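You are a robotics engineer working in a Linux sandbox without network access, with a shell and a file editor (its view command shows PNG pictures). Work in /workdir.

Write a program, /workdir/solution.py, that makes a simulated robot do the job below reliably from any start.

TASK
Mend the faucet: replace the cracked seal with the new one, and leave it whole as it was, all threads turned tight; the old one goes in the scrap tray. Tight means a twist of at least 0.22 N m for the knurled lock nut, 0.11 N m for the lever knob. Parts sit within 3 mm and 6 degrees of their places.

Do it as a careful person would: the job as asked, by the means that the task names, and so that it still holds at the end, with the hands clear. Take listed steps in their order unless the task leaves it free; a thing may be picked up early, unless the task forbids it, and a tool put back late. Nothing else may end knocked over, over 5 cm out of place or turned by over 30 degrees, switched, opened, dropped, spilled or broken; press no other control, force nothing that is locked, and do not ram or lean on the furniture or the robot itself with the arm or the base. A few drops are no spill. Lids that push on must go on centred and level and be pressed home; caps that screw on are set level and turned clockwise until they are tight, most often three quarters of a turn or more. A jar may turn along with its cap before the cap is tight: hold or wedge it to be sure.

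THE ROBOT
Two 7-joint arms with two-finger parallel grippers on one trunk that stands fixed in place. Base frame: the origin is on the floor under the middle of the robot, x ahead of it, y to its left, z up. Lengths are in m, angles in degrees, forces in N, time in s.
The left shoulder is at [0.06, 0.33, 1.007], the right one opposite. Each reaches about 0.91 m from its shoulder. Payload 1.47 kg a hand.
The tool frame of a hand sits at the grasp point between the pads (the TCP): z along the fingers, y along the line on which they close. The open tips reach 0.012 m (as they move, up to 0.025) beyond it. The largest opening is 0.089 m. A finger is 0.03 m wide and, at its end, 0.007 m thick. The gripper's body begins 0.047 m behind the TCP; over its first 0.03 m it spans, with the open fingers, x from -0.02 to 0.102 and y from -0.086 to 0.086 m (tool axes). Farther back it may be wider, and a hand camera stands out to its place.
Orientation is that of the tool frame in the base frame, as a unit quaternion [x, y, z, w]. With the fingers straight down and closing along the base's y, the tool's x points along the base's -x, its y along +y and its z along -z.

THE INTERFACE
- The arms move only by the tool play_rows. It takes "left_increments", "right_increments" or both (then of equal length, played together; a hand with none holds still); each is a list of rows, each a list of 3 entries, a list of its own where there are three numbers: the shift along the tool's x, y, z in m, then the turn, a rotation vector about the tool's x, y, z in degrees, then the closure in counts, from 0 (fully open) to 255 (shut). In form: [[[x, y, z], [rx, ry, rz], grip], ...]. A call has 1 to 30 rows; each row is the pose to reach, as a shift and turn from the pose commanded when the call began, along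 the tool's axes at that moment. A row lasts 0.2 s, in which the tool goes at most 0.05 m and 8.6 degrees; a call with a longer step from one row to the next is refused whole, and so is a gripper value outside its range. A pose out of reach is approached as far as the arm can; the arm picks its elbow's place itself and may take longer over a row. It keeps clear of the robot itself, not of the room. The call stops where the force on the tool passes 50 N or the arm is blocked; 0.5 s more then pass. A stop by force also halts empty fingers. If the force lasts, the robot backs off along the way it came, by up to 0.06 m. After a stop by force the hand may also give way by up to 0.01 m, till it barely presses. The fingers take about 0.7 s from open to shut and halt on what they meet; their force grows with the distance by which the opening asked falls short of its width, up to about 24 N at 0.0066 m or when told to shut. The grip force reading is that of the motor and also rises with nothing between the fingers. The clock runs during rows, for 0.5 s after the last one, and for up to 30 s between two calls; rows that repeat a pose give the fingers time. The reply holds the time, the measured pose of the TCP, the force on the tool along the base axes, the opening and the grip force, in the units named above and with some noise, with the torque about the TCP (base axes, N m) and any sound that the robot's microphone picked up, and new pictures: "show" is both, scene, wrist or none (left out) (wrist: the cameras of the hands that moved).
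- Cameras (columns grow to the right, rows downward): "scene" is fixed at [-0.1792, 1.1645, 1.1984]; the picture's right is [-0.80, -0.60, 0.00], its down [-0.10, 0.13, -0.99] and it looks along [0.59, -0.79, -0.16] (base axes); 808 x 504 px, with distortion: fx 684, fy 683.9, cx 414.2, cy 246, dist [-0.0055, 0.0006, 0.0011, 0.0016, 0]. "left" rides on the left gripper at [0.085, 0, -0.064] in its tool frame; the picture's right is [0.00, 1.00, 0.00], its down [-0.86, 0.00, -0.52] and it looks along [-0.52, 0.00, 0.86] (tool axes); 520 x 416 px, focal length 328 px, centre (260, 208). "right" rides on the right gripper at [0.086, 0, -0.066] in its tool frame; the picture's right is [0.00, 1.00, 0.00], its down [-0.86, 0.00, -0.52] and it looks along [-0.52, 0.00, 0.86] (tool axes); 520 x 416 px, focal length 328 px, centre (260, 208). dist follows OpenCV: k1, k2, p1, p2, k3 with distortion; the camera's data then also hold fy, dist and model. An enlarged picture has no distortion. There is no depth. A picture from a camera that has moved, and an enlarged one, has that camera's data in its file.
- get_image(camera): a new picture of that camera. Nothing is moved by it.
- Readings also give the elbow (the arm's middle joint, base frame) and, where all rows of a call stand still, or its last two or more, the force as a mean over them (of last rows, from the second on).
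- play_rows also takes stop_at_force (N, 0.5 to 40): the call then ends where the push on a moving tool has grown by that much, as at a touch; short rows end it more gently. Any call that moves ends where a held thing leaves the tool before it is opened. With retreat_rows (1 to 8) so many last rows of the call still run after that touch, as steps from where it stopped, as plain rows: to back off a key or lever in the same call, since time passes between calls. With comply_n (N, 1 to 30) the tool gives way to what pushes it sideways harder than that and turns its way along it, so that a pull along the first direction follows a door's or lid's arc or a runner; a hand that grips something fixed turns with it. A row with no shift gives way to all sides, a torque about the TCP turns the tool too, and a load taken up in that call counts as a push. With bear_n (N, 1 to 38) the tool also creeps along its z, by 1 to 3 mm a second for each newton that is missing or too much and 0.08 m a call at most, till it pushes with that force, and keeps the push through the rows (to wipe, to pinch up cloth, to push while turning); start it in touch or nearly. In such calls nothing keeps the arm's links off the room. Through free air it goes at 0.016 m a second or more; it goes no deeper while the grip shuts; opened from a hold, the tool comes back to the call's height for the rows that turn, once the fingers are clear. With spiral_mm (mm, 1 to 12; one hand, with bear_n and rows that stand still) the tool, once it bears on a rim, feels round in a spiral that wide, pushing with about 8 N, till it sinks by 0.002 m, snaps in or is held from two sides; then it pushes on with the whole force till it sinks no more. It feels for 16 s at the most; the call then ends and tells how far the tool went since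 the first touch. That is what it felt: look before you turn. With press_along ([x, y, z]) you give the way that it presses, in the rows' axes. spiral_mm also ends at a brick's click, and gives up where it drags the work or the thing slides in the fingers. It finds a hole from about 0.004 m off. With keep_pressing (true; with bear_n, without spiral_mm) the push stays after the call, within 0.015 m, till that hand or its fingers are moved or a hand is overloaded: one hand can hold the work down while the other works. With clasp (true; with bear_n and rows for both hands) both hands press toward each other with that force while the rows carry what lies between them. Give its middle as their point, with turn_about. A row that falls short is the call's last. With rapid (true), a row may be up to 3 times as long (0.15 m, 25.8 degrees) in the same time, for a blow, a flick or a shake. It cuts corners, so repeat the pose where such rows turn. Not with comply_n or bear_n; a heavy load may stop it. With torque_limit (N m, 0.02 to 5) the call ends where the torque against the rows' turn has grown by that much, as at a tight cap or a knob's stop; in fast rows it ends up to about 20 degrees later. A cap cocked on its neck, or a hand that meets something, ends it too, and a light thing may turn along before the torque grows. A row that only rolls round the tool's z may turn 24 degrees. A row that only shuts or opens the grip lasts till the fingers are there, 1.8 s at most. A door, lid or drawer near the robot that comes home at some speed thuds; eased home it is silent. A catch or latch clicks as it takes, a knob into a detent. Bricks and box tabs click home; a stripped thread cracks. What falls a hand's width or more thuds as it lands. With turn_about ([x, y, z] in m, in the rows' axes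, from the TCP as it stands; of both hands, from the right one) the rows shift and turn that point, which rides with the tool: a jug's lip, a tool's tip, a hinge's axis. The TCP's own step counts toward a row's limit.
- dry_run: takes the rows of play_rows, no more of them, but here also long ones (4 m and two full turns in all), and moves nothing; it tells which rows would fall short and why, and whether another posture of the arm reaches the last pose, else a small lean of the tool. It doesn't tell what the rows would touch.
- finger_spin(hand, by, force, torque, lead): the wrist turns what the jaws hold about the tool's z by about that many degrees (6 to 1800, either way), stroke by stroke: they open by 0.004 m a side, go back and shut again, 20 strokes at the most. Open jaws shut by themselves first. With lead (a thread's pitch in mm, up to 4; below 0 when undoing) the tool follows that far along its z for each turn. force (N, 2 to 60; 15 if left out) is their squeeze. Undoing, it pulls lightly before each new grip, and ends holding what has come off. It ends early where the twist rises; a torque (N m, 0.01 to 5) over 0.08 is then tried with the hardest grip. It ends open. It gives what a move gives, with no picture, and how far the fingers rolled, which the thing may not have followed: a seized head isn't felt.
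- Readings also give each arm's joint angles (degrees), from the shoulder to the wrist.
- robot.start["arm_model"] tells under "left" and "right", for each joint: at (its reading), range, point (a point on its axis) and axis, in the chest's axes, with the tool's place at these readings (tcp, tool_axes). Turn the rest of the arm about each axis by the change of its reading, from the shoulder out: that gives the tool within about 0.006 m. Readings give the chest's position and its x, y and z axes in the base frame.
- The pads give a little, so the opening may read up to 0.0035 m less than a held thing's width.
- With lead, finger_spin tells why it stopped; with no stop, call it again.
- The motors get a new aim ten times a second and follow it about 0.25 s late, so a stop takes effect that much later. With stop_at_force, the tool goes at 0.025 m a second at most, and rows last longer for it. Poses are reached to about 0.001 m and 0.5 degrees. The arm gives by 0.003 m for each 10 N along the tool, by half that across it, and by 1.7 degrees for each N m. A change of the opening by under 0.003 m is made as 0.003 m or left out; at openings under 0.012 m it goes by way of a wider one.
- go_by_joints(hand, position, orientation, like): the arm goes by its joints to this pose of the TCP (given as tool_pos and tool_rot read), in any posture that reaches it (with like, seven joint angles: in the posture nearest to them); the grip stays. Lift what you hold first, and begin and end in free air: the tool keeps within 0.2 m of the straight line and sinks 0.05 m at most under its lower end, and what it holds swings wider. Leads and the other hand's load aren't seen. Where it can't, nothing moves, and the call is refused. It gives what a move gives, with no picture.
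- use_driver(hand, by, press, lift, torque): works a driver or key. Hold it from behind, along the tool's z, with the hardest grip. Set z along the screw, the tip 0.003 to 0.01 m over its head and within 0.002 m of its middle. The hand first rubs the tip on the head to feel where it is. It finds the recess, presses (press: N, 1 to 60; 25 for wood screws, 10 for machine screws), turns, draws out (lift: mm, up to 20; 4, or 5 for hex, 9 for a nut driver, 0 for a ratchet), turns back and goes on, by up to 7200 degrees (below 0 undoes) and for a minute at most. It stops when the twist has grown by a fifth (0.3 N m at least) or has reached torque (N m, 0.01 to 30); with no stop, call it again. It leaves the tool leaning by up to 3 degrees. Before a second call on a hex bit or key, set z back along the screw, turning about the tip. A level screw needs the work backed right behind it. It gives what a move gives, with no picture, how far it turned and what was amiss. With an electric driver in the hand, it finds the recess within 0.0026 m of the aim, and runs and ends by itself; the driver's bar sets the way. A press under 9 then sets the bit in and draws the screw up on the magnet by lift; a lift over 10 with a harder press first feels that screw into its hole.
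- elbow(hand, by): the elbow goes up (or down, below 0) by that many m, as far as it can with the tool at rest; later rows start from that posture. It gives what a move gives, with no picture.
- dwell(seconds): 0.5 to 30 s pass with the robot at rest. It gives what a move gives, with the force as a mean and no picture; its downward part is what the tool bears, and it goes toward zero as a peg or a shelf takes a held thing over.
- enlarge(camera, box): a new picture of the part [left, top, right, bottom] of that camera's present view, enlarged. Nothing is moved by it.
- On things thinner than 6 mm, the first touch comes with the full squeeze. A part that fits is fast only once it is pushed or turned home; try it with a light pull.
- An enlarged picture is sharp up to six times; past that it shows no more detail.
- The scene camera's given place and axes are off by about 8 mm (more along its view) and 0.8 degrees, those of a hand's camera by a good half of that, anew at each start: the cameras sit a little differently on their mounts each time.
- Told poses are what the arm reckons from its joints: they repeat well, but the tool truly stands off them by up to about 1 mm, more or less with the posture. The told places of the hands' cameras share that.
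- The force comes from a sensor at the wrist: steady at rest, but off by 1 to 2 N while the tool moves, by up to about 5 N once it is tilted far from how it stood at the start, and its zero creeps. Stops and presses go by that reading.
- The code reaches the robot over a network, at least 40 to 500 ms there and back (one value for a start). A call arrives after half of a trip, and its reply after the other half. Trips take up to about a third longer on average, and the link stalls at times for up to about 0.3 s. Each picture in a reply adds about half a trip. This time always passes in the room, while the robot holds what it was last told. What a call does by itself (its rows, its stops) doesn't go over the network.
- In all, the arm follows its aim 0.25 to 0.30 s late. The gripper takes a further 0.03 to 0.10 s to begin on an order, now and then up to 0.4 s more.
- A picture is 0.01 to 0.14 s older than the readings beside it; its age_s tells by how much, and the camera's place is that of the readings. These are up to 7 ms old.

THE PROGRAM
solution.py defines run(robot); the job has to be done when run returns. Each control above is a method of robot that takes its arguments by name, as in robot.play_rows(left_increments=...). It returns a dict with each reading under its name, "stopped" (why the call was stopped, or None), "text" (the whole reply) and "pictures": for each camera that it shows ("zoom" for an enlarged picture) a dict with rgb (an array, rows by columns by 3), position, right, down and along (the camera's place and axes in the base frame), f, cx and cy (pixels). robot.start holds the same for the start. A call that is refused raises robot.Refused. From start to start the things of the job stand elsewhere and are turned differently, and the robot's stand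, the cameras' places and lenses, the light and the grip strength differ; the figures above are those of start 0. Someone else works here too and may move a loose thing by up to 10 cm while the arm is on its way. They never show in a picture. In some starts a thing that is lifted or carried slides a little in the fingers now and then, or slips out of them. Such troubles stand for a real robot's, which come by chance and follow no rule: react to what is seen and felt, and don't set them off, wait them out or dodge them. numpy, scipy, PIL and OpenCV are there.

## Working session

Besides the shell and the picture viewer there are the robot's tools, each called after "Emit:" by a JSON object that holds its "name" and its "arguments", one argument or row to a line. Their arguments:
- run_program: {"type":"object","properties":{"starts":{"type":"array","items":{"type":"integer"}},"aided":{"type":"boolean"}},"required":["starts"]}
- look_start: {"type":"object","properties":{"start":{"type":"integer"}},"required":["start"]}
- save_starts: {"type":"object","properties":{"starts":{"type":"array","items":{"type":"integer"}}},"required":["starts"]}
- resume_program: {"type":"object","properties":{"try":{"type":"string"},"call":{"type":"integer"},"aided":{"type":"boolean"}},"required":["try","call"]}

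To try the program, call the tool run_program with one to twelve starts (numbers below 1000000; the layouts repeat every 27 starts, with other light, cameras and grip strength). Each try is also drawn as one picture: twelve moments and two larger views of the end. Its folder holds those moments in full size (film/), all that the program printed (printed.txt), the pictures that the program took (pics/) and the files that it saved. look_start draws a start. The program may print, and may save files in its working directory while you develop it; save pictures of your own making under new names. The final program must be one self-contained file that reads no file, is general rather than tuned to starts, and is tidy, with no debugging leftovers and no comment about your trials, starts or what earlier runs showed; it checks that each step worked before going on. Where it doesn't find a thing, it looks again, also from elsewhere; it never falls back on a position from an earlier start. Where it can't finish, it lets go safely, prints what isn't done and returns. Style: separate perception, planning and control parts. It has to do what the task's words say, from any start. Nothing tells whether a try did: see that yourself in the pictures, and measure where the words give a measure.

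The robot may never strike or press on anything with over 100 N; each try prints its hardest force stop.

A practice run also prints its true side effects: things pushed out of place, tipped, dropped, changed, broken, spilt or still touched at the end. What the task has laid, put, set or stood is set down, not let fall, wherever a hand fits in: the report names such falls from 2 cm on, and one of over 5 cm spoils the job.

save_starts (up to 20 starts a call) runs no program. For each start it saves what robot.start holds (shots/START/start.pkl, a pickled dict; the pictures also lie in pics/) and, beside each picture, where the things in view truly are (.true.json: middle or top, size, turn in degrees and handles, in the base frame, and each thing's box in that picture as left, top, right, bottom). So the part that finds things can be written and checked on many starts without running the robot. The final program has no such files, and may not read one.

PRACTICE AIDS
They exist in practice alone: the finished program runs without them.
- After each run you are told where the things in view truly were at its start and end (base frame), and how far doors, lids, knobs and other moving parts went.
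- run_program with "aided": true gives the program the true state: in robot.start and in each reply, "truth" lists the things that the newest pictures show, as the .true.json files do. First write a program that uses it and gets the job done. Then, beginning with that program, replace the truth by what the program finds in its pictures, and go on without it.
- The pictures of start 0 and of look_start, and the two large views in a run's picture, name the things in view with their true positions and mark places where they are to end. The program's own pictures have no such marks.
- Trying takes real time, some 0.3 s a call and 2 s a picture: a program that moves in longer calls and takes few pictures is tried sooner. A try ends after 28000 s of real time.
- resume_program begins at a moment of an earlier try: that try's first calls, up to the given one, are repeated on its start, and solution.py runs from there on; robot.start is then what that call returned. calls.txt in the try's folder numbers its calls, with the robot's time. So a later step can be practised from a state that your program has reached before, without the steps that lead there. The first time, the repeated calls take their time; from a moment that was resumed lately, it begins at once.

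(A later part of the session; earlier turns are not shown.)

```bash
cd /workdir/dev; cat src/d_planning.py
```

```text
# =============================================================================
# Planning
# =============================================================================

class Chain:
    """Kinematics of one arm, for many poses at once."""

    def __init__(self, model, chest):
        self.rest = np.array(model["at"], float)
        self.limits = np.array(model["range"], float)
        self.points = chest.to_world(model["point"])
        self.directions = unit(model["axis"]) @ chest.axes.T
        self.tcp = chest.to_world(model["tcp"])
        self.axes = chest.axes @ Rotation.from_matrix(np.array(model["tool_axes"]).T).as_matrix()
        self.shoulder = self.points[0]
        self.sense = np.sign(self.directions[0, 2])

    def drawn_in(self, angle):
        """The hand's pose, in that direction from the shoulder, in which the upper arm stands about upright."""
        return tool_pose(self.shoulder + 0.44 * heading(angle) + UP * 0.12, angle)

    def waiting_pose(self):
        """Where the hand is out of the other one's way."""
        return self.drawn_in(35 * np.sign(self.shoulder[1]))

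    def forward(self, joints):
        rotation, shift = np.tile(np.eye(3), (len(joints), 1, 1)), np.zeros((len(joints), 3))
        points, directions = [], []
        for i in range(7):
            point, direction = rotation @ self.points[i] + shift, rotation @ self.directions[i]
            step = Rotation.from_rotvec(direction * (joints[:, [i]] - self.rest[i]), degrees=True).as_matrix()
            rotation, shift = step @ rotation, np.einsum("nij,nj->ni", step, shift - point) + point
            points.append(point)
            directions.append(direction)
        return rotation @ self.tcp + shift, rotation @ self.axes, np.stack(points, 1), np.stack(directions, 1)

    def forearm(self, joints):
        """Balls (x, y, z, radius) around the forearm and the wrist's housing."""
        _, _, points, directions = self.forward(joints)
        wrist, back, across = points[:, 5], unit(points[:, 3] - points[:, 5]), directions[:, 5]
        balls = [(length, 0, 0.05) for length in np.arange(0, 0.3, 0.05)]
        balls += [(length, side, 0.04) for length in (0, 0.05) for side in (-0.05, 0.05)]
        return np.stack([np.c_[wrist + length * back + side * across, np.full(len(joints), radius)]
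                         for length, side, radius in balls], 1)

    def outward(self, point):
        """Azimuth of a point as seen from the shoulder."""
        return azimuth(point - self.shoulder)

    def unwound(self, pose):
        """The pose's angles, with the yaw counted the way the wrist can turn to it."""
        angles, outward = tool_angles(pose.axes), self.outward(pose.origin)
        angles[0] = outward + wrap(angles[0] - outward)
        return angles

    def line(self, begin, end, shares):
        """Poses on the straight way from one pose to another."""
        first, last = self.unwound(begin), self.unwound(end)
        return [Pose(begin.origin + share * (end.origin - begin.origin), tool_axes(*(first + share * (last - first))))
                for share in shares]

    def solve(self, poses):
        """Elbow-up joint angles for each pose, and how many degrees each keeps from trouble (below 0: no use)."""
        origins, axes = np.array([p.origin for p in poses]), np.array([p.axes for p in poses])
        joints = np.array([[self.sense * self.outward(p.origin), 30, 0, 80, 0, 70,
                            self.sense * (self.outward(p.origin) - self.unwound(p)[0])] for p in poses])
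        weights = np.array([1, 1, 0.02, 1, 1, 1, 1])
        for _ in range(40):
            tcp, now, points, directions = self.forward(joints)
            error = np.c_[origins - tcp, 0.3 * Rotation.from_matrix(axes @ now.transpose(0, 2, 1)).as_rotvec()]
            jacobian = np.concatenate([np.cross(directions, tcp[:, None] - points), 0.3 * directions], 2)
            jacobian = jacobian.transpose(0, 2, 1) * weights
            pull = np.linalg.solve(jacobian @ jacobian.transpose(0, 2, 1) + 2e-4 * np.eye(6), error[..., None])
            step = np.degrees(np.einsum("nji,nj->ni", jacobian, pull[..., 0])) * weights
            joints += step * np.minimum(1, 20 / (np.abs(step).max(1, keepdims=True) + 1e-9))
        margin = np.minimum(joints - self.limits[:, 0], self.limits[:, 1] - joints).min(1) - 15
        margin = np.min([margin, joints[:, 5] - 20, joints[:, 3] - 29], axis=0)
        return joints, np.where(np.linalg.norm(error, axis=1) < 5e-4, margin, -99.0)


@dataclass
class Bench:
    """What is known of the work place. `foot` is the point of the table under the faucet's post."""
    foot: np.ndarray
    table: TableMap
    yaw: float = 0.0
    lever_yaw: float = 0.0
    spout_yaw: float = 0.0
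    peg: np.ndarray = None
    tray: Pose = None
    places: dict = field(default_factory=dict)

    def on_post(self, height, yaw=0.0):
        return upright(self.foot + UP * height, yaw)

    def is_at_post(self, point):
        return span(point, self.foot) < 0.035

    def is_in_tray(self, point):
        return self.tray is not None and np.abs(self.tray.to_local(point)[:2]).max() < 0.05

    def seat(self, part):
        return self.on_post(part.seat, {LEVER: self.lever_yaw, SPOUT: self.spout_yaw}.get(part, 0.0))

    def blocks(self, skip=None):
        """What the hand has to keep off: rows of x, y, yaw, half length, half width, rounding and top."""
        faucet = upright(self.foot, self.yaw)
        boxes = [(faucet, 0, 0, 0.075, 0.055, 0, SLAB_TOP), (faucet, 0, 0, 0, 0, 0.019, POST_TOP),
                 (faucet, 0.052, 0, 0.017, 0.078, 0, 0.036), (faucet, -0.052, 0, 0.017, 0.078, 0, 0.036)]
        if self.peg is not None and skip != "peg":
            peg = upright(self.peg, self.yaw)
            boxes += [(peg, 0, 0, 0.035, 0.035, 0, PEG_FOOT), (peg, 0, 0, 0, 0, 0.019, PEG_TOP)]
        if self.tray is not None and skip != "tray":
            boxes += [(self.tray * upright([0, 0, 0], side), 0.053, 0, 0, 0.053, 0.003, TRAY_RIM)
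                      for side in range(0, 360, 90)]
        for part, pose in self.places.items():
            if part is not skip:
                boxes.append((pose, 0, 0, 0, 0, part.shape.radius, part.shape.height))
                if part.handle:
                    boxes.append((pose, 0.05 * part.handle, 0, 0.033, 0.009, 0, 0.023))
                if part is SPOUT:
                    boxes += [(pose, d, 0, 0.01, 0, 0.012, tube_point(d)[2] + 0.015)
                              for d in np.arange(0.04, 0.19, 0.028)]
        return np.array([[*pose.to_world([x, y, 0])[:2], pose.yaw, length, width, rounding, pose.origin[2] + top]
                         for pose, x, y, length, width, rounding, top in boxes])

    def covers(self, points, eye):
        """Whether something known stands on each point, or between it and the eye."""
        rays = points[:, None] + unit(eye - points)[:, None] * np.arange(0, 0.24, 0.008)[:, None]
        return clearance(np.pad(rays, ((0, 0), (0, 0), (0, 1))), self.blocks()) < 0.003


def clearance(balls, blocks):
    """For each set of balls (x, y, z, radius), the least distance from the blocks."""
    offset = balls[..., None, :2] - blocks[:, :2]
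    along = heading(blocks[:, 2])
    local = np.stack([(offset * along[:, :2]).sum(-1), offset[..., 1] * along[:, 0] - offset[..., 0] * along[:, 1]], -1)
    beside = np.linalg.norm(np.maximum(np.abs(local) - blocks[:, 3:5], 0), axis=-1) - blocks[:, 5]
    above = balls[..., None, 2] - blocks[:, 6]
    distance = np.hypot(np.maximum(beside, 0), np.maximum(above, 0)) + np.minimum(np.maximum(beside, above), 0)
    return (distance - balls[..., None, 3]).min((-1, -2))


def crowding(gaps, wanted):
    """The cost of gaps that are smaller than wanted."""
    return np.where(gaps > 0.001, 4 * np.maximum(0, 1 - gaps / wanted) ** 2, np.inf)


def finger_balls(opening):
    tip = tip_reach(opening)
    return np.array([(x, side * (opening / 2 + out), tip - back, radius) for side in (-1, 1) for x in (-0.011, 0, 0.011)
                     for back, out, radius in ((0.004, 0.004, 0.004), (0.012, 0.005, 0.005), (0.024, 0.007, 0.007),
                                               (0.038, 0.008, 0.009), (0.054, 0.013, 0.011))])


def body_balls(opening):
    balls = [(0, side * (0.052 + opening / 4), -0.066, 0.013) for side in (-1, 1)]
    balls += [(0, y, -0.067, 0.02) for y in (-0.035, 0, 0.035)]
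    balls += [(x, y, -0.071, 0.02) for x in (0.05, 0.084) for y in (-0.012, 0.012)]
    balls += [(-0.045, y, z, 0.014) for y in (-0.008, 0.008) for z in (-0.091, -0.108)]
    balls += [(-0.005, y, -0.11, 0.042) for y in (-0.02, 0.02)]
    return np.array(balls + [(0, 0, z, 0.052) for z in (-0.16, -0.2, -0.25)])


def part_balls(part):
    """Balls around a part, in its own frame."""
    balls = [(0, 0, part.shape.height / 2, part.shape.radius + 0.002)]
    if part.handle:
        balls += [(x * part.handle, 0, 0.012, 0.014) for x in (0.035, 0.055, 0.073)]
    if part is SPOUT:
        balls += [(*tube_point(d), 0.014) for d in np.arange(0.04, 0.18, 0.025)] + [(0.18, 0, 0.08, 0.022)]
    return np.array(balls)


def placed(balls, poses):
    return np.array([np.c_[pose.to_world(balls[:, :3]), balls[:, 3]] for pose in poses])


def grip_pose(part, origin, yaw, tilt=0.0, lift=None):
    """The tool pose in which the pads hold a level part, with their lowest corner `lift` over its underside."""
    axes, slope = tool_axes(yaw, tilt), np.tan(np.radians(max(tilt, 1e-3)))
    behind = np.clip(0.002 * (1 / slope - slope), -0.012, PAD_HALF_WIDTH)
    corner = origin + UP * (part.grab if lift is None else lift) - behind * heading(yaw)
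    return Pose(corner - axes @ [-PAD_HALF_WIDTH, 0, tip_reach(part.width)], axes)


def poke_pose(point, yaw, tilt):
    """The tool pose in which the shut fingertips, or their lowest corner, stand in a ring around the point."""
    corner = PAD_HALF_WIDTH * np.sign(tilt) * (abs(tilt) > 15)
    return tool_pose(point - 0.00018 * tilt * heading(yaw), yaw, tilt) * Pose([corner, 0, -tip_reach(0)])


def swivel_grasps(pose, angle):
    """The tool poses in which the jaws lead the spout's tube round by that angle."""
    return [pose * upright([0, 0, 0], step) * tool_pose(tube_point(0.11), 180, 22)
            for step in np.linspace(0, angle, 3 + int(abs(angle) / 1.5))]


SPOUT_HELD = tool_pose(tube_point(0.070), 180, 26).inverse()
STEEP, SWEEP_TILT, TIPPING_TILT = 65, 55, 62


@dataclass
class Hold:
    """A part in the jaws: its pose in the tool frame, and how the picture showed it when it was taken."""
    part: Part
    pose: Pose
    width: float
    seen: Fit = None

    def tool_at(self, pose):
        return pose * self.pose.inverse()


class Planner:
    """Chooses poses and ways for one arm."""

    def __init__(self, chain, camera, bench):
        self.chain, self.camera, self.bench = chain, camera, bench

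    def gaps(self, poses, opening, skip=None, hold=None):
        """How far the hand, and what it holds, stays from the things on the bench in each pose."""
        blocks, body = self.bench.blocks(skip), placed(body_balls(opening), poses)
        gaps = np.min([clearance(placed(finger_balls(opening), poses), blocks), clearance(body, blocks) - 0.004,
                       (body[..., 2] - body[..., 3]).min(1) - self.bench.foot[2]], axis=0)
        if hold is not None:
            gaps = np.minimum(gaps, clearance(placed(part_balls(hold.part), [p * hold.pose for p in poses]), blocks))
        return gaps

    def choose(self, poses, costs, gaps=None, rises=(0.0, 0.08), wanted=0.02):
        """The index of the best pose that the arm reaches, also when raised by each of the rises; or None."""
        costs = np.array(costs, float) + [abs(wrap(p.yaw - self.chain.outward(p.origin))) / 150 for p in poses]
        if gaps is not None:
            costs += crowding(gaps, wanted)
        order = [i for i in np.argsort(costs) if np.isfinite(costs[i])]
        for first in range(0, len(order), 80):
            batch = order[first:first + 80]
            joints, margins = self.chain.solve([poses[i].shifted(UP * rise) for i in batch for rise in rises])
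            room = clearance(self.chain.forearm(joints), self.bench.blocks())
            margins, room, shoulder = np.reshape([margins, room, joints[:, 1]], (3, len(batch), -1)).min(2)
            total = costs[batch] + np.maximum(0, 1 - margins / 12) + 0.7 * (shoulder < 4) + crowding(room, 0.03)
            total[margins <= 0] = np.inf
            if np.isfinite(total.min()):
                return batch[total.argmin()]
        return None

    def _overhang(self, poses):
        """A cost for each pose in which the camera or the hand's back hangs low over what is not known to be bare."""
        points = np.array([p.to_world([[0.1, 0, -0.05], [-0.055, 0, -0.1], [-0.05, 0, -0.18]]) for p in poses])
        low = np.interp(points[..., 2] - self.bench.foot[2], (0.03, 0.06, 0.1, 0.11), (3, 0.5, 0.5, 0))
        return (low * (self.bench.table.room_at(points) == 0)).sum(1)

    def _yaws(self, point, step=15):
        return self.chain.outward(point) + np.arange(-135, 136, step)

    def viewpoint(self, point, distance, slanted=False):
        """A pose from which the camera sees the point from about that far: from above, or slanted and unhindered."""
        tilts = (0, 8, 60, 45) if slanted else (31, 45, 15, 60)
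        options = [(self.camera.tool_for(point, distance + more, yaw, tilt), 1.2 * rank + 15 * more)
                   for yaw in self._yaws(point, 30) for rank, tilt in enumerate(tilts)
                   for more in (0, 0.04, 0.08, 0.14)]
        poses, costs = zip(*options)
        costs = costs + self._overhang(poses)
        if slanted:
            eyes = np.array([(pose * self.camera.mount).origin for pose in poses])
            costs += sum(self.bench.covers(point + 0.018 * heading(np.full(len(poses), angle)) + UP * 0.01, eyes)
                         for angle in (0, 90, 180, 270))
        best = self.choose(poses, costs, self.gaps(poses, FULL_OPENING) - 0.015, rises=(0.0,))
        return None if best is None else poses[best]

    def grasp(self, part, pose, opening, blocked=()):
        """The tool pose in which to take a lying part, or None: upright if it can be, and unlike the blocked ones."""
        if clearance(placed(part_balls(part), [pose.shifted(UP * 0.08)]), self.bench.blocks(part))[0] < -0.002:
            return None
        yaws = pose.yaw + np.array(part.sides) if part.sides else self._yaws(pose.origin)
        options = [(grip_pose(part, pose.origin, yaw, tilt), (2 + tilt / 8) * (tilt > 0) + 3 * bool(part.sides and i))
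                   for i, yaw in enumerate(yaws) for tilt in (0, 8, 16, 25, 35, 45, 55, STEEP)]
        poses, costs = zip(*options)
        likeness = [sum(max(0, np.trace(p.axes.T @ other.axes) - 2) for other in blocked) for p in poses]
        costs = costs + self._overhang(poses) + 10 * np.array(likeness)
        best = self.choose(poses, costs, self.gaps(poses, opening, part), wanted=0.012)
        return None if best is None else poses[best]

    def drag(self, part, opening):
        """Where the shut fingertips go down on a hemmed-in part, and a shift that draws it into the open; or None."""
        bench, pose = self.bench, self.bench.places[part]
        shifts = np.array([length * heading(angle) for length in (0.035, 0.06) for angle in range(0, 360, 15)])
        room = np.array([clearance(placed(part_balls(part), [pose.shifted(share * shift) for shift in shifts])
                                   * [1, 1, 0, 1], bench.blocks(part)) for share in (0, 0.2, 0.5, 1)])
        bare = bench.table.room_at(pose.origin + shifts + part.shape.radius * unit(shifts)) > 0.01
        order = [i for i in np.argsort(-room.sum(0)) if bare[i] and room[:, i].min() > min(room[0, i], 0) - 0.001]
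        touches, costs = zip(*[(poke_pose(pose.origin + UP * 0.003, yaw, tilt), abs(tilt) / 30)
                               for yaw in self._yaws(pose.origin) for tilt in (0, -7, 25, -25, 35, 45, 55)])
        for shift in shifts[order[:10]]:
            halfway, ends = ([touch.shifted(share * shift) for touch in touches] for share in (0.5, 1))
            gaps = np.min([self.gaps(poses, 0, part) for poses in (touches, halfway, ends)], axis=0)
            overhang = self._overhang(touches) + self._overhang(ends)
            best = self.choose(touches, np.where(self.chain.solve(ends)[1] > 0, costs + overhang, np.inf), gaps)
            if best is not None and self.grasp(part, pose.shifted(shift), opening):
                return touches[best], shift
        return None

    def spout_aside(self, part, opening):
        """The least angle by which the spout can be swivelled so that the hand gets at a lying part, or None."""
        places = self.bench.places
        for angle in (25, -25, 40, -40, 60, -60) if SPOUT in places else ():
            grasps, aside = swivel_grasps(places[SPOUT], angle), places[SPOUT] * upright([0, 0, 0], angle)
            room = clearance(placed(part_balls(SPOUT)[2:], [aside]), self.bench.blocks(SPOUT))[0]
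            if min(room, self.gaps(grasps, 0.045, SPOUT).min()) > 0.003 and self.chain.solve(grasps)[1].min() > -10:
                then = Planner(self.chain, self.camera, replace(self.bench, places={**places, SPOUT: aside}))
                if then.grasp(part, places[part], opening) or then.drag(part, opening):
                    return angle
        return None

    def parking(self, hold, taker, keep_off=()):
        """A level pose on a bare place of the table for the held part, where the arm `taker` can take it upright."""
        bench, part = self.bench, hold.part
        spots = bench.table.points[::4, ::4].reshape(-1, 3)
        own, other = (np.linalg.norm((spots - chain.shoulder)[:, :2], axis=1) for chain in (self.chain, taker))
        spots = spots[(bench.table.room_at(spots) > part.shape.radius + 0.012) & (own > 0.42) & (own < 0.76)
                      & (other > 0.42) & (other < 0.66)]
        balls = part_balls(part)
        around = clearance(placed(balls[:1], [Pose(spot) for spot in spots]) * [1, 1, 0, 1], bench.blocks(part))
        costs = 3 * np.maximum(0, 1 - around / 0.05) + 3 * np.maximum(0, 1 - bench.table.room_at(spots) / 0.07) \
            + 6 * np.linalg.norm(spots - bench.foot, axis=1) \
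            + [9 * sum(span(spot, other) < 0.05 for other in keep_off) for spot in spots]
        options = [(pose, costs[i]) for i in np.argsort(costs)[:100] for angle in range(-105, 106, 15)
                   for pose in [upright(spots[i], self.chain.outward(spots[i]) + angle)]
                   if np.all(bench.table.room_at(pose.to_world(balls[:, :3])) > balls[:, 3] + 0.008)]
        if not options:
            return None
        poses, costs = zip(*options)
        tools = [hold.tool_at(pose) for pose in poses]
        later = [grip_pose(part, pose.origin, pose.yaw) for pose in poses]
        gaps = np.min([self.gaps(tools, hold.width + 0.02, part), self.gaps(later, part.width + 0.02, part),
                       clearance(placed(balls, poses) * [1, 1, 0, 1], bench.blocks(part)) - 0.01], axis=0)
        best = self.choose(tools, costs + self._overhang(tools), gaps, wanted=0.025)
        return None if best is None else poses[best]

    def peg_sweep(self, hold):
        """Where the tilted hand begins and ends a sweep that draws the held part's low side over the peg; or None."""
        part, top = hold.part, self.bench.peg + UP * (PEG_TOP + hold.part.hook)
        pivot, length = hold.pose.to_world([0, 0, part.shape.height / 2]), 0.085 if part.handle else part.shape.radius
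        sweeps = [[tool_pose(top + ahead * heading(yaw), yaw, SWEEP_TILT) * Pose(-pivot)
                   for ahead in (0.034 + 0.6 * length, 0.006 - length)] for yaw in self._yaws(top, 10)]
        gaps = np.minimum(*[self.gaps(poses, hold.width, "peg") for poses in zip(*sweeps)])
        ends = self.chain.solve([end for _, end in sweeps])[1]
        best = self.choose([begin for begin, _ in sweeps], np.where(ends > 0, 0, np.inf), gaps)
        return None if best is None else sweeps[best]

    def peg_pose(self):
        """How the spout is to sit on its peg: in the arm's reach, and out of the way."""
        bench, angles = self.bench, np.arange(-90, 91, 10)
        poses = [upright(bench.peg + UP * PEG_FOOT, bench.spout_yaw + angle) for angle in angles]
        tools = [pose * SPOUT_HELD.inverse() for pose in poses]
        tubes = placed(part_balls(SPOUT)[2:], poses)
        loose = np.array([[*pose.origin[:2], 0, 0, 0, 0.09, 9] for pose in bench.places.values()
                          if not bench.is_at_post(pose.origin)] + [[*bench.foot[:2], 0, 0, 0, 0.1, 9]])
        costs = np.abs(angles) / 45 + 60 * np.maximum(0, -clearance(tubes, loose))
        gaps = np.minimum(self.gaps(tools, 0.04, SPOUT), clearance(tubes, bench.blocks(SPOUT)))
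        best = self.choose(tools, costs, gaps, rises=(0.0, 0.2))
        return None if best is None else poses[best]

    def steep_yaw(self):
        """The side from which the steeply tilted hand gets at the seal's seat."""
        seat = self.bench.seat(OLD_SEAL).origin
        yaws = self._yaws(seat, 10)
        poses = [grip_pose(OLD_SEAL, seat, yaw, STEEP) for yaw in yaws]
        costs = [abs(abs(yaw - self.chain.outward(seat)) - 60) / 20 - 0.3 * np.sign(self.chain.outward(seat) - yaw)
                 * self.chain.sense for yaw in yaws]
        gaps = clearance(placed(body_balls(0.06)[-5:], poses), self.bench.blocks(OLD_SEAL))
        best = self.choose(poses, costs, gaps, rises=(0.0, 0.08, 0.17))
        return None if best is None else yaws[best]

    def over_tray(self, hold):
        """The tool pose in which the held seal lies on the middle of the tray's floor, or just short of it."""
        middle, level = self.bench.tray.origin + UP * (TRAY_FLOOR + 0.006), tool_angles(hold.pose.axes.T)[1]
        options = [(tool_pose(middle - short * heading(yaw), yaw, tilt) * Pose(-hold.pose.origin),
                    abs(tilt - level) / 15 + 15 * short)
                   for yaw in self._yaws(middle, 10) for tilt in (5, 15, 25, 33, 40, 46) for short in (0, 0.008)]
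        poses, costs = zip(*options)
        best = self.choose(poses, costs + self._overhang(poses), self.gaps(poses, 0.056, "tray"))
        return None if best is None else poses[best]

    def _corner(self, pose, z, pull, steepest):
        """The pose at another height, drawn toward the shoulder where it is far out, and tilted no more than that."""
        pull = np.clip(span(pose.origin, self.chain.shoulder) - 0.33, 0, pull)
        return Pose(at_height(pose.origin - pull * heading(self.chain.outward(pose.origin)), z),
                    tool_axes(*np.clip(tool_angles(pose.axes), (-180, -steepest, -90), (180, steepest, 90))))

    def route(self, begin, end, opening, hold=None):
        """Poses by way of which the hand goes up, across and down, as low as the things on the bench allow."""
        table = self.bench.foot[2]
        lowest, low = np.maximum(sorted((begin.origin[2], end.origin[2])), table + 0.09)
        heights = [*np.arange(low, max(low, table + 0.31) + 0.001, 0.015), *np.arange(low - 0.03, lowest, -0.03)]
        best, widest = None, -np.inf
        for pull, steepest in ((0, 90), (0.06, 90), (0.12, 90), (0, 30), (0, 0), (0.08, 0), (0.16, 0), (0.24, 0)):
            for z in heights:
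                corners = [self._corner(pose, z, pull, steepest) for pose in (begin, end)]
                way = self.chain.line(*corners, np.linspace(0, 1, 19))
                ramps = [ramp for pose, corner in zip((begin, end), corners) if pull or steepest < 90
                         for ramp in self.chain.line(pose, corner, (0.35, 0.7))]
                gap = self.gaps(way + ramps, opening, hold and hold.part, hold).min()
                if gap <= widest + 0.003:
                    continue
                joints, margins = self.chain.solve(way[::2])
                gap = min(gap, clearance(self.chain.forearm(joints), self.bench.blocks(hold and hold.part)).min())
                if gap > widest + 0.003 and margins.min() > -3:
                    best, widest = corners, gap
                    if gap > 0.015:
                        return [*best, end]
            if widest > 0.004:
                break
        return None if best is None or widest < -0.002 else [*best, end]

    def sloped(self, route, hold):
        """The route with its last corner moved back, so that the load comes down as soon as there is room."""
        first, second, end = route
        for corner in self.chain.line(first, second, (0.2, 0.3, 0.4, 0.55, 0.7)):
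            way = self.chain.line(corner, end, np.linspace(0, 1, 17))
            joints, margins = self.chain.solve(way[::2])
            room = clearance(self.chain.forearm(joints), self.bench.blocks(hold.part)).min()
            if min(self.gaps(way, hold.width, hold.part, hold).min(), room) > 0.015 and margins.min() > 0:
                return [first, corner, end]
        return route
```

```bash
cd /workdir/dev; sed -n 1,560p src/f_job.py
```

```text
# =============================================================================
# Skills: surveying the bench, and handling the things on it
# =============================================================================

LEAST_SQUEEZE = 0.6  # jaws that rest with less hold nothing


def need(value, complaint):
    if value is None:
        raise Failure(complaint)
    return value


def room_for(part):
    """The radius of what an enlarged picture has to show around a lying part."""
    return 0.075 if part.handle else 0.05


class Survey:
    """Finds the faucet, calibrates the working hand's camera on it, and maps the bench."""

    def __init__(self, robot):
        self.robot = robot
        self.arms = [Arm(robot, side) for side in ("left", "right")]

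    def slab(self):
        """Where the speckled slab is, from where it shows in several pictures."""
        sightings, first = [], [arm.pose for arm in self.arms]
        views = [arm.camera.view(self.robot.start["pictures"][arm.side], arm.width) for arm in self.arms]
        for shift in ((0.06, 0.1, 0), (0.1, -0.1, 0), (0.12, 0, -0.06), None):
            sightings += [(view.pose.origin, view.ray(pixel)) for view in views
                          if (pixel := slab_pixel(view)) is not None]
            for i, one in enumerate(sightings):
                for other in sightings[:i]:
                    point, miss = meeting_point(*np.array([one, other]).transpose(1, 0, 2))
                    if one[1] @ other[1] < 0.985 and miss < 0.02 and 0.2 < (point - one[0]) @ one[1] < 1.2:
                        return point
            if shift is not None:
                for arm, pose in zip(self.arms, first):
                    arm.slide_to(pose.origin + shift)
                views = [arm.look() for arm in self.arms]
        raise Failure("the faucet is not to be seen")

    def run(self):
        """Returns the arm that is to do the work, the other one, and the bench."""
        slab = self.slab()
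        arm, idle = sorted(self.arms, key=lambda one: span(one.chain.shoulder, slab))
        glimpse = idle.look()
        idle.swing_to(idle.chain.waiting_pose())
        outward = arm.chain.outward(slab)
        arm.swing_to(arm.camera.tool_for(slab, 0.45, outward, 31))
        overview = arm.look()
        slab = overview.on_level(need(slab_pixel(overview), "the faucet's slab is not to be seen from above"), slab[2])
        dot = self.calibrate(arm, slab + UP * (DOT_LEVEL - SLAB_TOP), outward)
        foot = dot - UP * DOT_LEVEL
        idle.camera.wood = table_tint(glimpse, foot)
        return arm, idle, self.map(arm, Bench(foot, TableMap(foot)), outward)

    def calibrate(self, arm, dot, outward):
        """Looks at the knob's red dot from all sides and touches it. Returns where it is."""
        sightings = []
        for aside, tilt in (((0, 0.08, 0), 31), ((-0.02, -0.08, 0), 22), ((-0.06, 0, 0), 40), ((0.02, 0, 0), 31)):
            if len(sightings) < 2:
                arm.move(arm.camera.tool_for(dot + turn("z", outward) @ aside, 0.25, outward, tilt))
                view = arm.look_at(dot, 0.075)
                if (seen := sight_dot(view, dot, 0.07)) is not None:
                    sightings.append((view, view.project(seen)))
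                    dot = seen
        if len(sightings) < 2:
            raise Failure("the knob's red dot is not to be seen")
        dot, miss = meeting_point(np.array([view.pose.origin for view, _ in sightings]),
                                  np.array([view.ray(pixel) for view, pixel in sightings]))
        if miss > 0.004:
            raise Failure("the views of the knob do not agree")
        for angle, height in ((-130, 0.04), (-45, 0.015), (45, 0.04), (130, 0.015), (90, 0.04), (0, 0.02), (-90, 0.04)):
            if len(sightings) < 6:
                arm.move(tool_pose(dot + UP * max(height, 0.04), outward + angle))
                arm.move(tool_pose(dot + UP * height, outward + angle))
                view = arm.look_at(dot, 0.025)
                if (seen := sight_dot(view, dot, 0.018)) is not None:
                    sightings.append((view, view.project(seen)))
                arm.rise_to(dot[2] + 0.04)
        if len(sightings) < 5:
            raise Failure("the knob's red dot is not to be seen from near")
        dot, _ = calibrate(arm.camera, sightings, dot)
        arm.move(tool_pose(dot + UP * 0.04, outward))
        arm.jaws(0)
        if not arm.feel_along(-UP * 0.028, 2, 0.001):
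            raise Failure("the knob is not felt where it is seen")
        top = arm.pose.origin[2] - tip_reach(0)
        arm.rise_to(top + 0.042)
        arm.jaws(FULL_OPENING)
        dot, misfit = calibrate(arm.camera, sightings, dot, top + 0.0003)
        if misfit > 2:
            raise Failure("the hand's camera cannot be calibrated")
        return dot

    def map(self, arm, bench, outward):
        foot = bench.foot
        arm.lift_elbow()
        arm.move(arm.camera.tool_for(foot, 0.46, outward, 31))
        view = arm.look()
        view.wood = arm.camera.wood = table_tint(view, foot)
        faucet = fit_yaw(view, FAUCET, Pose(foot), 180)
        spout = fit_yaw(view, TUBE, bench.on_post(SPOUT.seat), 180)
        lever = fit_yaw(view, HANDLE, bench.on_post(LEVER.seat, faucet.pose.yaw), 8)
        trace('yaws', faucet.pose.yaw, faucet.score, spout.pose.yaw, spout.score, lever.pose.yaw, lever.score, view.wood)
        if min(faucet.score, spout.score, lever.score) < 0.15:
            raise Failure("it cannot be made out how the faucet is turned")
        bench.yaw, bench.spout_yaw, bench.lever_yaw = faucet.pose.yaw, spout.pose.yaw, lever.pose.yaw
        bench.peg = faucet.pose.to_world(PEG_FROM_FAUCET)
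        bench.places = {part: bench.seat(part) for part in (KNOB, LEVER, DOME, NUT, GLIDE, SPOUT)}
        planner, views = Planner(arm.chain, arm.camera, bench), [view]
        for angle in (-110, 120):
            pose = planner.viewpoint(foot + 0.15 * heading(outward + angle), 0.46)
            if pose is not None:
                arm.move(pose)
                views.append(arm.look())
        for view in views:
            bench.table.add(view)
            bench.tray = bench.tray or find_tray(view, foot[2])
        seal = best_of(fit_lying(view, NEW_SEAL, Pose(view.on_level(view.centre, foot[2])), 0.24, bench.table.surrounds)
                       for view in views)
        trace('new seal', seal.pose, seal.score)
        if seal.score > 0.25:
            bench.places[NEW_SEAL] = seal.pose
        return bench


class Hand:
    """Finds, takes, carries and sets down things on the bench with one arm."""

    def __init__(self, arm, bench):
        self.arm, self.bench = arm, bench
        self.planner = Planner(arm.chain, arm.camera, bench)
        self.hold = None
        self.left_at = Pose(bench.foot)  # where the last part has left the jaws
        self.blocked = []  # the grasps that have failed since the last good one
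        self.other, self.waiting = None, False
        self.uncover = None  # the way to get a part from under the spout, where there is one

    def go(self, goal):
        """Goes to the goal, once the other hand has made way."""
        if not self.other.waiting:
            self.other.travel(self.other.arm.chain.waiting_pose())
        self.waiting, self.other.waiting = False, True
        self.travel(goal)

    def travel(self, goal):
        """Goes to the goal. An upper arm that has wound itself up is first turned back, if the hand is empty."""
        arm = self.arm
        if self.hold is None and abs(arm.joints[2]) > 70:
            pose = arm.chain.drawn_in(arm.chain.outward(arm.aim.origin))
            with suppress(Failure):
                self._follow_route(pose)
            if arm.pose.origin[2] > self.bench.foot[2] + 0.3:
                with suppress(arm.robot.Refused):
                    arm.swing_to(pose)
            trace('unwound', arm.joints)
        self._follow_route(goal)

    def _follow_route(self, goal):
        """Goes to the goal over the things on the bench."""
        opening = self.hold.width if self.hold else max(self.arm.width, 0.03)
        route = need(self.planner.route(self.arm.aim, goal, opening, self.hold), "there is no free way for the hand")
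        if self.hold and self.hold.part is not SPOUT and route[1].origin[2] > goal.origin[2] + 0.06:
            route = self.planner.sloped(route, self.hold)
            trace('sloped', span(route[1].origin, route[0].origin), span(route[2].origin, route[0].origin))
        for pose in route:
            self.arm.lift_elbow()
            self.arm.move(pose, step=0.03 if self.hold else 0.045, slack=0.02)
        trace('at', self.arm.pose.origin, tool_angles(self.arm.pose.axes).round(1), self.arm.joints)

    # ---- searching

    def _sweep(self, near, distance):
        """Points of the table with pictures of them: first where a thing was, then all around the faucet."""
        foot = self.bench.foot
        ring = [foot + 0.2 * heading(self.arm.chain.outward(foot) + angle) for angle in (-110, 180, 110, -55, 55, 0)]
        for point in [at_height(near, foot[2]), *sorted(ring, key=lambda spot: span(spot, near))]:
            if pose := self.planner.viewpoint(point, distance):
                self.go(pose)
                yield point, self.arm.look()

    def _pick_out(self, part, view, point):
        """Looks for the part in the picture, upright or fallen. Notes its place and returns it as it lies, or None."""
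        bench = self.bench
        taken = [pose.origin for pose in bench.places.values()] + [bench.foot]

        def possible(spot):
            on_slab = np.all(np.abs(upright(bench.foot, bench.yaw).to_local(spot)[:2]) < (0.075, 0.055))
            return on_slab == (spot[2] > bench.foot[2] + SLAB_TOP / 2) and span(spot, bench.foot) < 0.38 \
                and all(span(spot, other) > 0.025 for other in taken)

        def candidates():
            for guess, reach in [(Pose(point), 0.16)] * 2 + [(bench.on_post(SLAB_TOP), 0.07)]:
                if rough := find_lying(view, part, guess, reach, possible, least=0.18):
                    yield rough
            yield from map(Pose, bench.table.changes(view, lambda points: bench.covers(points, view.pose.origin)))

        arm, far, room = self.arm, self.arm.aim, room_for(part) + 0.01
        for rough in candidates():
            form, fit = recognise(arm.look_at(rough.origin, room), part, rough, 0.018, possible)
            sure = fit.score > 0.5
            if fit.score > 0.24 and (near := self.planner.viewpoint(fit.pose.origin, 0.19, slanted=True)):
                self.go(near)
                near_form, near_fit = recognise(arm.look_at(fit.pose.origin, room), part, fit.pose, 0.008, possible)
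                if near_fit.score > 0.3:
                    form, fit, sure = near_form, near_fit, True
                elif not sure:
                    self.go(far)
            if sure:
                bench.places[form] = fit.pose
                return form
            taken.append(rough.origin)
        return None

    def find(self, part, near):
        """Searches the bench for a part, and rights it if it has fallen over. Notes and returns its place, or None."""
        places = self.bench.places
        for _ in range(8):
            for form in (part, *FALLEN.get(part, ())):
                places.pop(form, None)
            self.arm.jaws(FULL_OPENING)
            sightings = (self._pick_out(part, view, point) for point, view in self._sweep(near, 0.33))
            form = next(filter(None, sightings), None)
            if form in (part, None):
                return places.get(part)
            near = places[form].origin
            if self.take(form):
                if self.is_plain():
                    self.tip_over()
                self.set_down()
                near = self.left_at.origin
                places.pop(form, None)
        raise Failure(f"the {part.name} cannot be set upright")

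    def find_tray(self):
        bench = self.bench
        for _, view in self._sweep(bench.tray.origin if bench.tray else bench.foot, 0.36):
            if tray := find_tray(view, bench.foot[2]):
                bench.tray = tray
                return tray
        raise Failure("the scrap tray is not to be found")

    # ---- holding

    def measure(self, reach=0.004, swing=5, shape=None, cost=0.04):
        """How the held part sits in the jaws now."""
        part, pose = self.hold.part, self.hold.pose
        middle = (self.arm.pose * pose).to_world([0, 0, part.shape.height * 0.6])
        view = self.arm.look_at(middle, max(part.shape.radius, 0.02) + reach + 0.006)
        shape = shape or (seal_shape(self.arm.width) if part.rubber else part.shape)
        pivot = np.zeros(3) if part is SPOUT else None
        return fit_held(view, shape, pose, reach, swing, cost, pivot, [(POST, Pose(self.bench.foot))])

    def close_on(self, part, pose):
        """Shuts the jaws on the part at that pose. Returns whether they hold it."""
        arm = self.arm
        soft = part.rubber and not self.bench.is_at_post(pose.origin)
        arm.jaws(SOFT_GRIP if soft else 0)
        trace('grip', part.name, arm.width, arm.squeeze, arm.force)
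        if not (arm.squeeze > LEAST_SQUEEZE if soft else -0.004 < arm.width - part.width < 0.0035):
            return False
        if not part.sides:
            pose = upright(pose.origin, tool_angles(arm.pose.axes)[0])
        self.hold, arm.lost_at = Hold(part, arm.pose.inverse() * pose, arm.width), None
        self.bench.places.pop(part, None)
        return True

    def release(self, opening=None):
        """Opens the jaws, and notes where the part has left them."""
        self.left_at = ((self.has_dropped() and self.arm.lost_at) or self.arm.pose) * self.hold.pose
        self.arm.jaws(opening or self.hold.part.width + 0.012)
        self.hold = None

    def has_dropped(self):
        return self.arm.width < self.hold.width - 0.008 or self.arm.squeeze < LEAST_SQUEEZE

    def is_plain(self):
        """Whether the part is held from straight above, and from its plain side."""
        return np.abs(tool_angles(self.hold.pose.axes.T)).max() < 4

    def is_steady(self):
        """Whether the held part still sits as it did when it was taken."""
        if self.has_dropped():
            return False
        before, now = self.hold.seen, self.measure()
        change = before.pose.inverse() * now.pose
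        loose = 3 if self.hold.part.rubber else 1
        return now.score > max(0.15, 0.5 * before.score) and np.linalg.norm(change.origin) < 0.0016 * loose \
            and change.lean < 3.5 * loose

    # ---- taking and setting down

    def opening_for(self, part):
        return part.width + 0.013 + 2 * self.arm.camera.error

    def _draw_out(self, part):
        """Draws a hemmed-in part into the open, by its hole or its top. Returns whether there is a way to do so."""
        arm, places = self.arm, self.bench.places
        if (plan := self.planner.drag(part, self.opening_for(part))) is None:
            return False
        touch, shift = plan
        arm.jaws(0)
        self.go(touch.shifted(UP * 0.07))
        arm.move(touch.shifted(UP * (part.shape.height + 0.012)))
        if arm.feel(touch, 3):
            arm.feel_along(-UP * 0.0015, 8)
        trace('poke', (arm.pose.origin - touch.origin) * 1000, tool_angles(touch.axes), shift, arm.stop_reason[:20], arm.force)
        arm.feel_along(shift, 7, 0.003)
        trace('drawn', (arm.pose.origin - touch.origin) * 1000, arm.stop_reason[:20], arm.force)
        places[part] = places[part].shifted((arm.pose.origin - touch.origin) * [1, 1, 0])
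        arm.rise_to(touch.origin[2] + 0.07)
        return True

    def _hover(self, part):
        """Goes over the lying part, following it if it has been moved. Returns the tool pose in which to grip it."""
        arm, places, opening = self.arm, self.bench.places, self.opening_for(part)
        near = self.left_at.origin
        for _ in range(8):
            pose = places.get(part) or need(self.find(part, near), f"the {part.name} is not to be found")
            grasp = self.planner.grasp(part, pose, opening, self.blocked)
            if grasp is None:
                freed = self._draw_out(part) or (self.uncover and self.uncover(part))
                near = pose.origin if freed else self.other.pass_over(part)
                continue
            arm.jaws(opening + 0.01)
            self.go(grasp.shifted(UP * 0.06))
            seen = find_lying(arm.look_at(pose.origin + UP * 0.005, room_for(part)), part, pose, 0.018)
            if seen is None:
                near = places.pop(part).origin
                continue
            places[part], turned = seen, wrap(seen.yaw - pose.yaw) * bool(part.sides)
            if span(seen.origin, pose.origin) < 0.006 and abs(turned) < 6:
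                yaw, tilt, _ = tool_angles(grasp.axes)
                return grip_pose(part, seen.origin, yaw + turned, tilt)
        raise Failure(f"the {part.name} does not stay where it is seen")

    def take(self, part):
        """Takes a lying part and lifts it a little. Returns whether the jaws have got it."""
        arm, opening = self.arm, self.opening_for(part)
        grasp = self._hover(part)
        arm.jaws(opening)
        arm.move(grasp.shifted(UP * (part.shape.height + 0.003)))
        open_tips, down = tip_reach(opening), -grasp.axes[2, 2]
        touching = grasp.origin[2] - part.grab - (tip_reach(part.width) - open_tips) * down
        touched = arm.feel(Pose(at_height(grasp.origin, touching - 0.004), grasp.axes), 2.5)
        error = arm.pose.origin[2] - touching if touched else 0.0
        trace('table touch', error * 1000, touched)
        if error < 0.003:
            growth = (tip_reach(SOFT_GRIP if part.rubber else part.width) - open_tips) * down
            arm.move(Pose(at_height(grasp.origin, touching + error + growth + part.grab), grasp.axes))
            if self.close_on(part, self.bench.places[part].shifted(UP * error)):
                self.hold.pose.origin[1] = 0.0
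                self.hold.seen, self.blocked = self.measure(), []
                arm.rise_to(arm.aim.origin[2] + 0.05)
                return True
        self.blocked.append(grasp)
        arm.jaws(opening)
        arm.rise_to(grasp.origin[2] + 0.06)
        return False

    def _over_free_place(self, taker, keep_off):
        """Carries the held part over a bare place of the table. Returns the tool pose that sets it there."""
        bench, hold, tried = self.bench, self.hold, []
        while len(tried) < 6 and (place := self.planner.parking(hold, taker.arm.chain, [*keep_off, *tried])):
            tried.append(place.origin)
            self.go(hold.tool_at(place).shifted(UP * 0.075))
            view = self.arm.look()
            bench.table.revise(view, place.origin, 0.045, [(LOAD, (view.tool * hold.pose).shifted(-UP * 0.006))])
            trace('park', hold.part.name, place, bench.table.room_at(place.origin))
            free = bench.table.room_at(place.origin) > hold.part.shape.radius + 0.006
            if free or hold.part.handle or self.has_dropped():
                return hold.tool_at(place)
        raise Failure(f"there is no free place for the {hold.part.name}")

    def set_down(self, taker=None, keep_off=()):
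        """Sets the held part on the bare table, for this hand or the `taker`. Returns whether it is then seen there."""
        arm, bench, part = self.arm, self.bench, self.hold.part
        goal = None if self.has_dropped() else self._over_free_place(taker or self, keep_off)
        if not self.has_dropped():
            arm.move(goal.shifted(UP * 0.032))
        if self.has_dropped():
            self.release()
            trace('dropped', part.name, self.left_at)
            return False
        arm.feel(goal.shifted(-UP * 0.03), 2.5, 0.003)
        trace('down', (arm.pose.origin - goal.origin) * 1000)
        self.release(part.width + 0.016)
        arm.rise_to(bench.foot[2] + 0.085)
        guess = upright(at_height(self.left_at.origin, bench.foot[2]), self.left_at.yaw)
        if pose := find_lying(arm.look_at(guess.origin, room_for(part) + 0.01), part, guess, 0.028):
            bench.places[part] = pose
        return pose is not None

    def pass_over(self, part):
        """Brings a lying part to where the other hand can get at it. Returns where to look for it."""
        pose = self.bench.places[part]
        need(self.planner.grasp(part, pose, self.opening_for(part)), f"the {part.name} cannot be got at")
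        if not self.take(part):
            return pose.origin
        self.set_down(self.other)
        return self.left_at.origin

    def lay_in_tray(self):
        """Lays the held seal in the scrap tray. Returns whether it has stayed in the jaws until then."""
        arm, bench, unmoved = self.arm, self.bench, False
        for _ in range(5):
            if self.has_dropped():
                break
            if (goal := self.planner.over_tray(self.hold)) is None:
                raise OutOfReach("the scrap tray is out of reach")
            self.go(goal.shifted(UP * 0.13))
            if unmoved or shows_tray(arm.look(), bench.tray):
                arm.move(goal.shifted(UP * 0.04))
                arm.feel(goal.shifted(-UP * 0.012), 2, 0.003)
                trace('in tray', (arm.pose.origin - goal.origin) * 1000, arm.width, arm.joints)
                break
            before = bench.tray
            unmoved = span(self.find_tray().origin, before.origin) < 0.005 + arm.camera.error
        else:
            raise Failure("the scrap tray does not stay where it is seen")
        laid = not self.has_dropped()
        self.release(0.056)
        arm.rise_to(arm.aim.origin[2] + 0.08)
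        return laid

    def tip_over(self):
        """Turns the held, fallen part toward upright, so that it settles on its next face when it is set down."""
        arm, hold, part = self.arm, self.hold, self.hold.part
        if part.hook:
            begin, end = need(self.planner.peg_sweep(hold), f"there is no room to turn the {part.name} over")
            self.go(begin.shifted(UP * 0.06))
            arm.feel(begin, 5, 0.004)
            arm.feel(end, 30, 0.003)
            trace('swept', (arm.pose.origin - end.origin) * 1000, arm.width, arm.stop_reason[:30], arm.joints)
            arm.rise_to(arm.aim.origin[2] + 0.06)
        axes, middle = tool_axes(0, TIPPING_TILT), hold.pose.to_world([0, 0, part.shape.height / 2])
        hold.pose = Pose(middle - axes[2] * (part.shape.radius + 0.004), axes.T @ turn("z", 180 * (part.handle < 0)))

    def fetch(self, part, over_post):
        """Brings a lying part, held upright and steady, to the pose `over_post`. False: it has fallen at the post."""
        for _ in range(8):
            if not self.take(part):
                continue
            if self.is_plain() and self.is_steady():
                self.go(self.hold.tool_at(over_post))
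                if self.is_steady():
                    return True
            if not self.set_down() and self.bench.is_at_post(self.left_at.origin):
                return False
        raise Failure(f"the {part.name} cannot be brought to the faucet")

    def let_go(self):
        """Lowers what the jaws hold until something bears it, opens them and goes up."""
        arm = self.arm
        if self.hold and not self.has_dropped():
            arm.feel(Pose(at_height(arm.aim.origin, self.bench.foot[2]), arm.aim.axes), 3, 0.005)
        arm.jaws(min(arm.width + 0.016, FULL_OPENING))
        arm.feel_along(UP * max(0.02, self.bench.foot[2] + 0.3 - arm.aim.origin[2]), 10, 0.005)


# =============================================================================
# The job
# =============================================================================

TURNS = 6  # of both threads
DRAG = 1.1  # how far the lock nut takes the spout along as it gets tight


def search_pattern(step, rings=2):
    """Level offsets: none, then rings of growing size."""
    return [np.zeros(3)] + [ring * step * heading(angle) for ring in range(1, rings + 1)
                            for angle in (0, 180, 90, 270, 45, 225, 135, 315)[:4 * ring]]


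class Repair:
    """The steps of the repair."""

    def __init__(self, arm, idle_arm, bench):
        self.arm, self.bench = arm, bench
        self.hand, helper = Hand(arm, bench), Hand(idle_arm, bench)
        self.hand.other, helper.other, helper.waiting = helper, self.hand, True
        self.planner, self.hand.uncover = self.hand.planner, self.uncover
        self.outward = arm.chain.outward(bench.foot)
        self.clear = bench.foot[2] + POST_TOP + 0.012

    def steps(self):
        """The name, the method and the arguments of each step."""
        steps = [(f"take off the {part.name}", self.lay_aside, part, self.bench.foot)
                 for part in (KNOB, LEVER, DOME, NUT, GLIDE)]
        steps += [("set the spout and its top seal on the peg", self.park_spout),
                  ("put the cracked seal in the scrap tray", self.scrap_old_seal),
                  ("fit the new seal", self.fit_new_seal),
                  ("put back the spout and its top seal", self.return_spout),
                  ("put back the glide ring", self.put_back, GLIDE),
                  ("put back the knurled lock nut", self.lock_spout)]
        steps += [(f"put back the {part.name}", self.put_back, part) for part in (DOME, LEVER, KNOB)]
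        return steps + [("take the hand clear", self.stand_back, self.bench.foot)]

    # ---- looking at the faucet

    def sight_post(self):
        """Where the bare post stands for the hand in its present posture."""
        foot = self.bench.foot
        fit = fit_shape(self.arm.look_at(foot + UP * 0.17, 0.035), POST, Pose(foot), level_slides(0.003))
        trace('post', (fit.pose.origin - foot) * 1000, fit.score)
        return fit.pose.origin if fit.score > 0.15 else foot

    def over_post(self, yaw=None):
        """Takes the empty hand up over the post."""
        if span(self.arm.aim.origin, self.bench.foot) < 0.1:
            self.arm.rise_to(self.clear + 0.035)
        self.hand.go(tool_pose(at_height(self.bench.foot, self.clear + 0.04), self.outward if yaw is None else yaw))

    def height_on_post(self, part, yaw):
        """How far over its seat the part is seen from over the post, or None."""
        self.over_post(yaw)
        seat = self.bench.seat(part)
        view = self.arm.look_at(seat.origin + UP * (part.shape.height + 0.006), 0.04)
        bodies = [(POST, Pose(self.bench.foot))] * (part is not KNOB)
        fit = fit_shape(view, part.shape, seat.shifted(UP * 0.009), [slide(UP * 0.012), *level_slides(0.001)], bodies,
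                        costs=[0, 0.03, 0.03], accept=lambda pose: has_colour(view, part, pose, bodies))
        trace('on post', part.name, (fit.pose.origin - seat.origin) * 1000, fit.score, getattr(view, 'colour', None))
        return fit.pose.origin[2] - seat.origin[2] if fit.score > 0.25 else None

    def stands_proud(self, part, yaw):
        """Whether the part is seen to sit too high on the post, from this side or else from another."""
        for side in (yaw, self.outward + 50, self.outward - 50):
            if (height := self.height_on_post(part, side)) is not None:
                return height > 0.003
        return False

    def stand_back(self, point):
        """Takes the hand to where its camera looks down on the point from afar."""
        self.hand.go(self.arm.camera.tool_for(at_height(point, self.bench.foot[2]), 0.42, self.outward, 31))

    # ---- taking apart

    def lever_side(self):
        """The hand's yaw for the lever: along its handle, whichever way the wrist does better."""
        yaw = self.bench.lever_yaw
        return yaw if abs(wrap(yaw - self.outward)) < 135 else yaw + 180

    def comes_free(self):
        """Whether a light pull lifts the held part."""
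        before = self.arm.pose.origin[2]
        stopped = self.arm.feel_along(UP * 0.005, 6, 0.001)
        trace('pull', stopped, (self.arm.pose.origin[2] - before) * 1000, self.arm.force)
        return self.hand.has_dropped() or (not stopped and self.arm.pose.origin[2] > before + 0.002)

    def unscrew(self, part):
        """Undoes the part stroke by stroke until a light pull lifts it. Returns whether the jaws got hold of it."""
        arm, seat = self.arm, self.bench.seat(part)
        for stroke in range(26):
            pose = seat.shifted(UP * min(stroke, 14) * part.pitch / 2)
            if stroke:
                arm.roll(180, step=20, free=True)
                arm.move(grip_pose(part, pose.origin, self.outward - 90))
```

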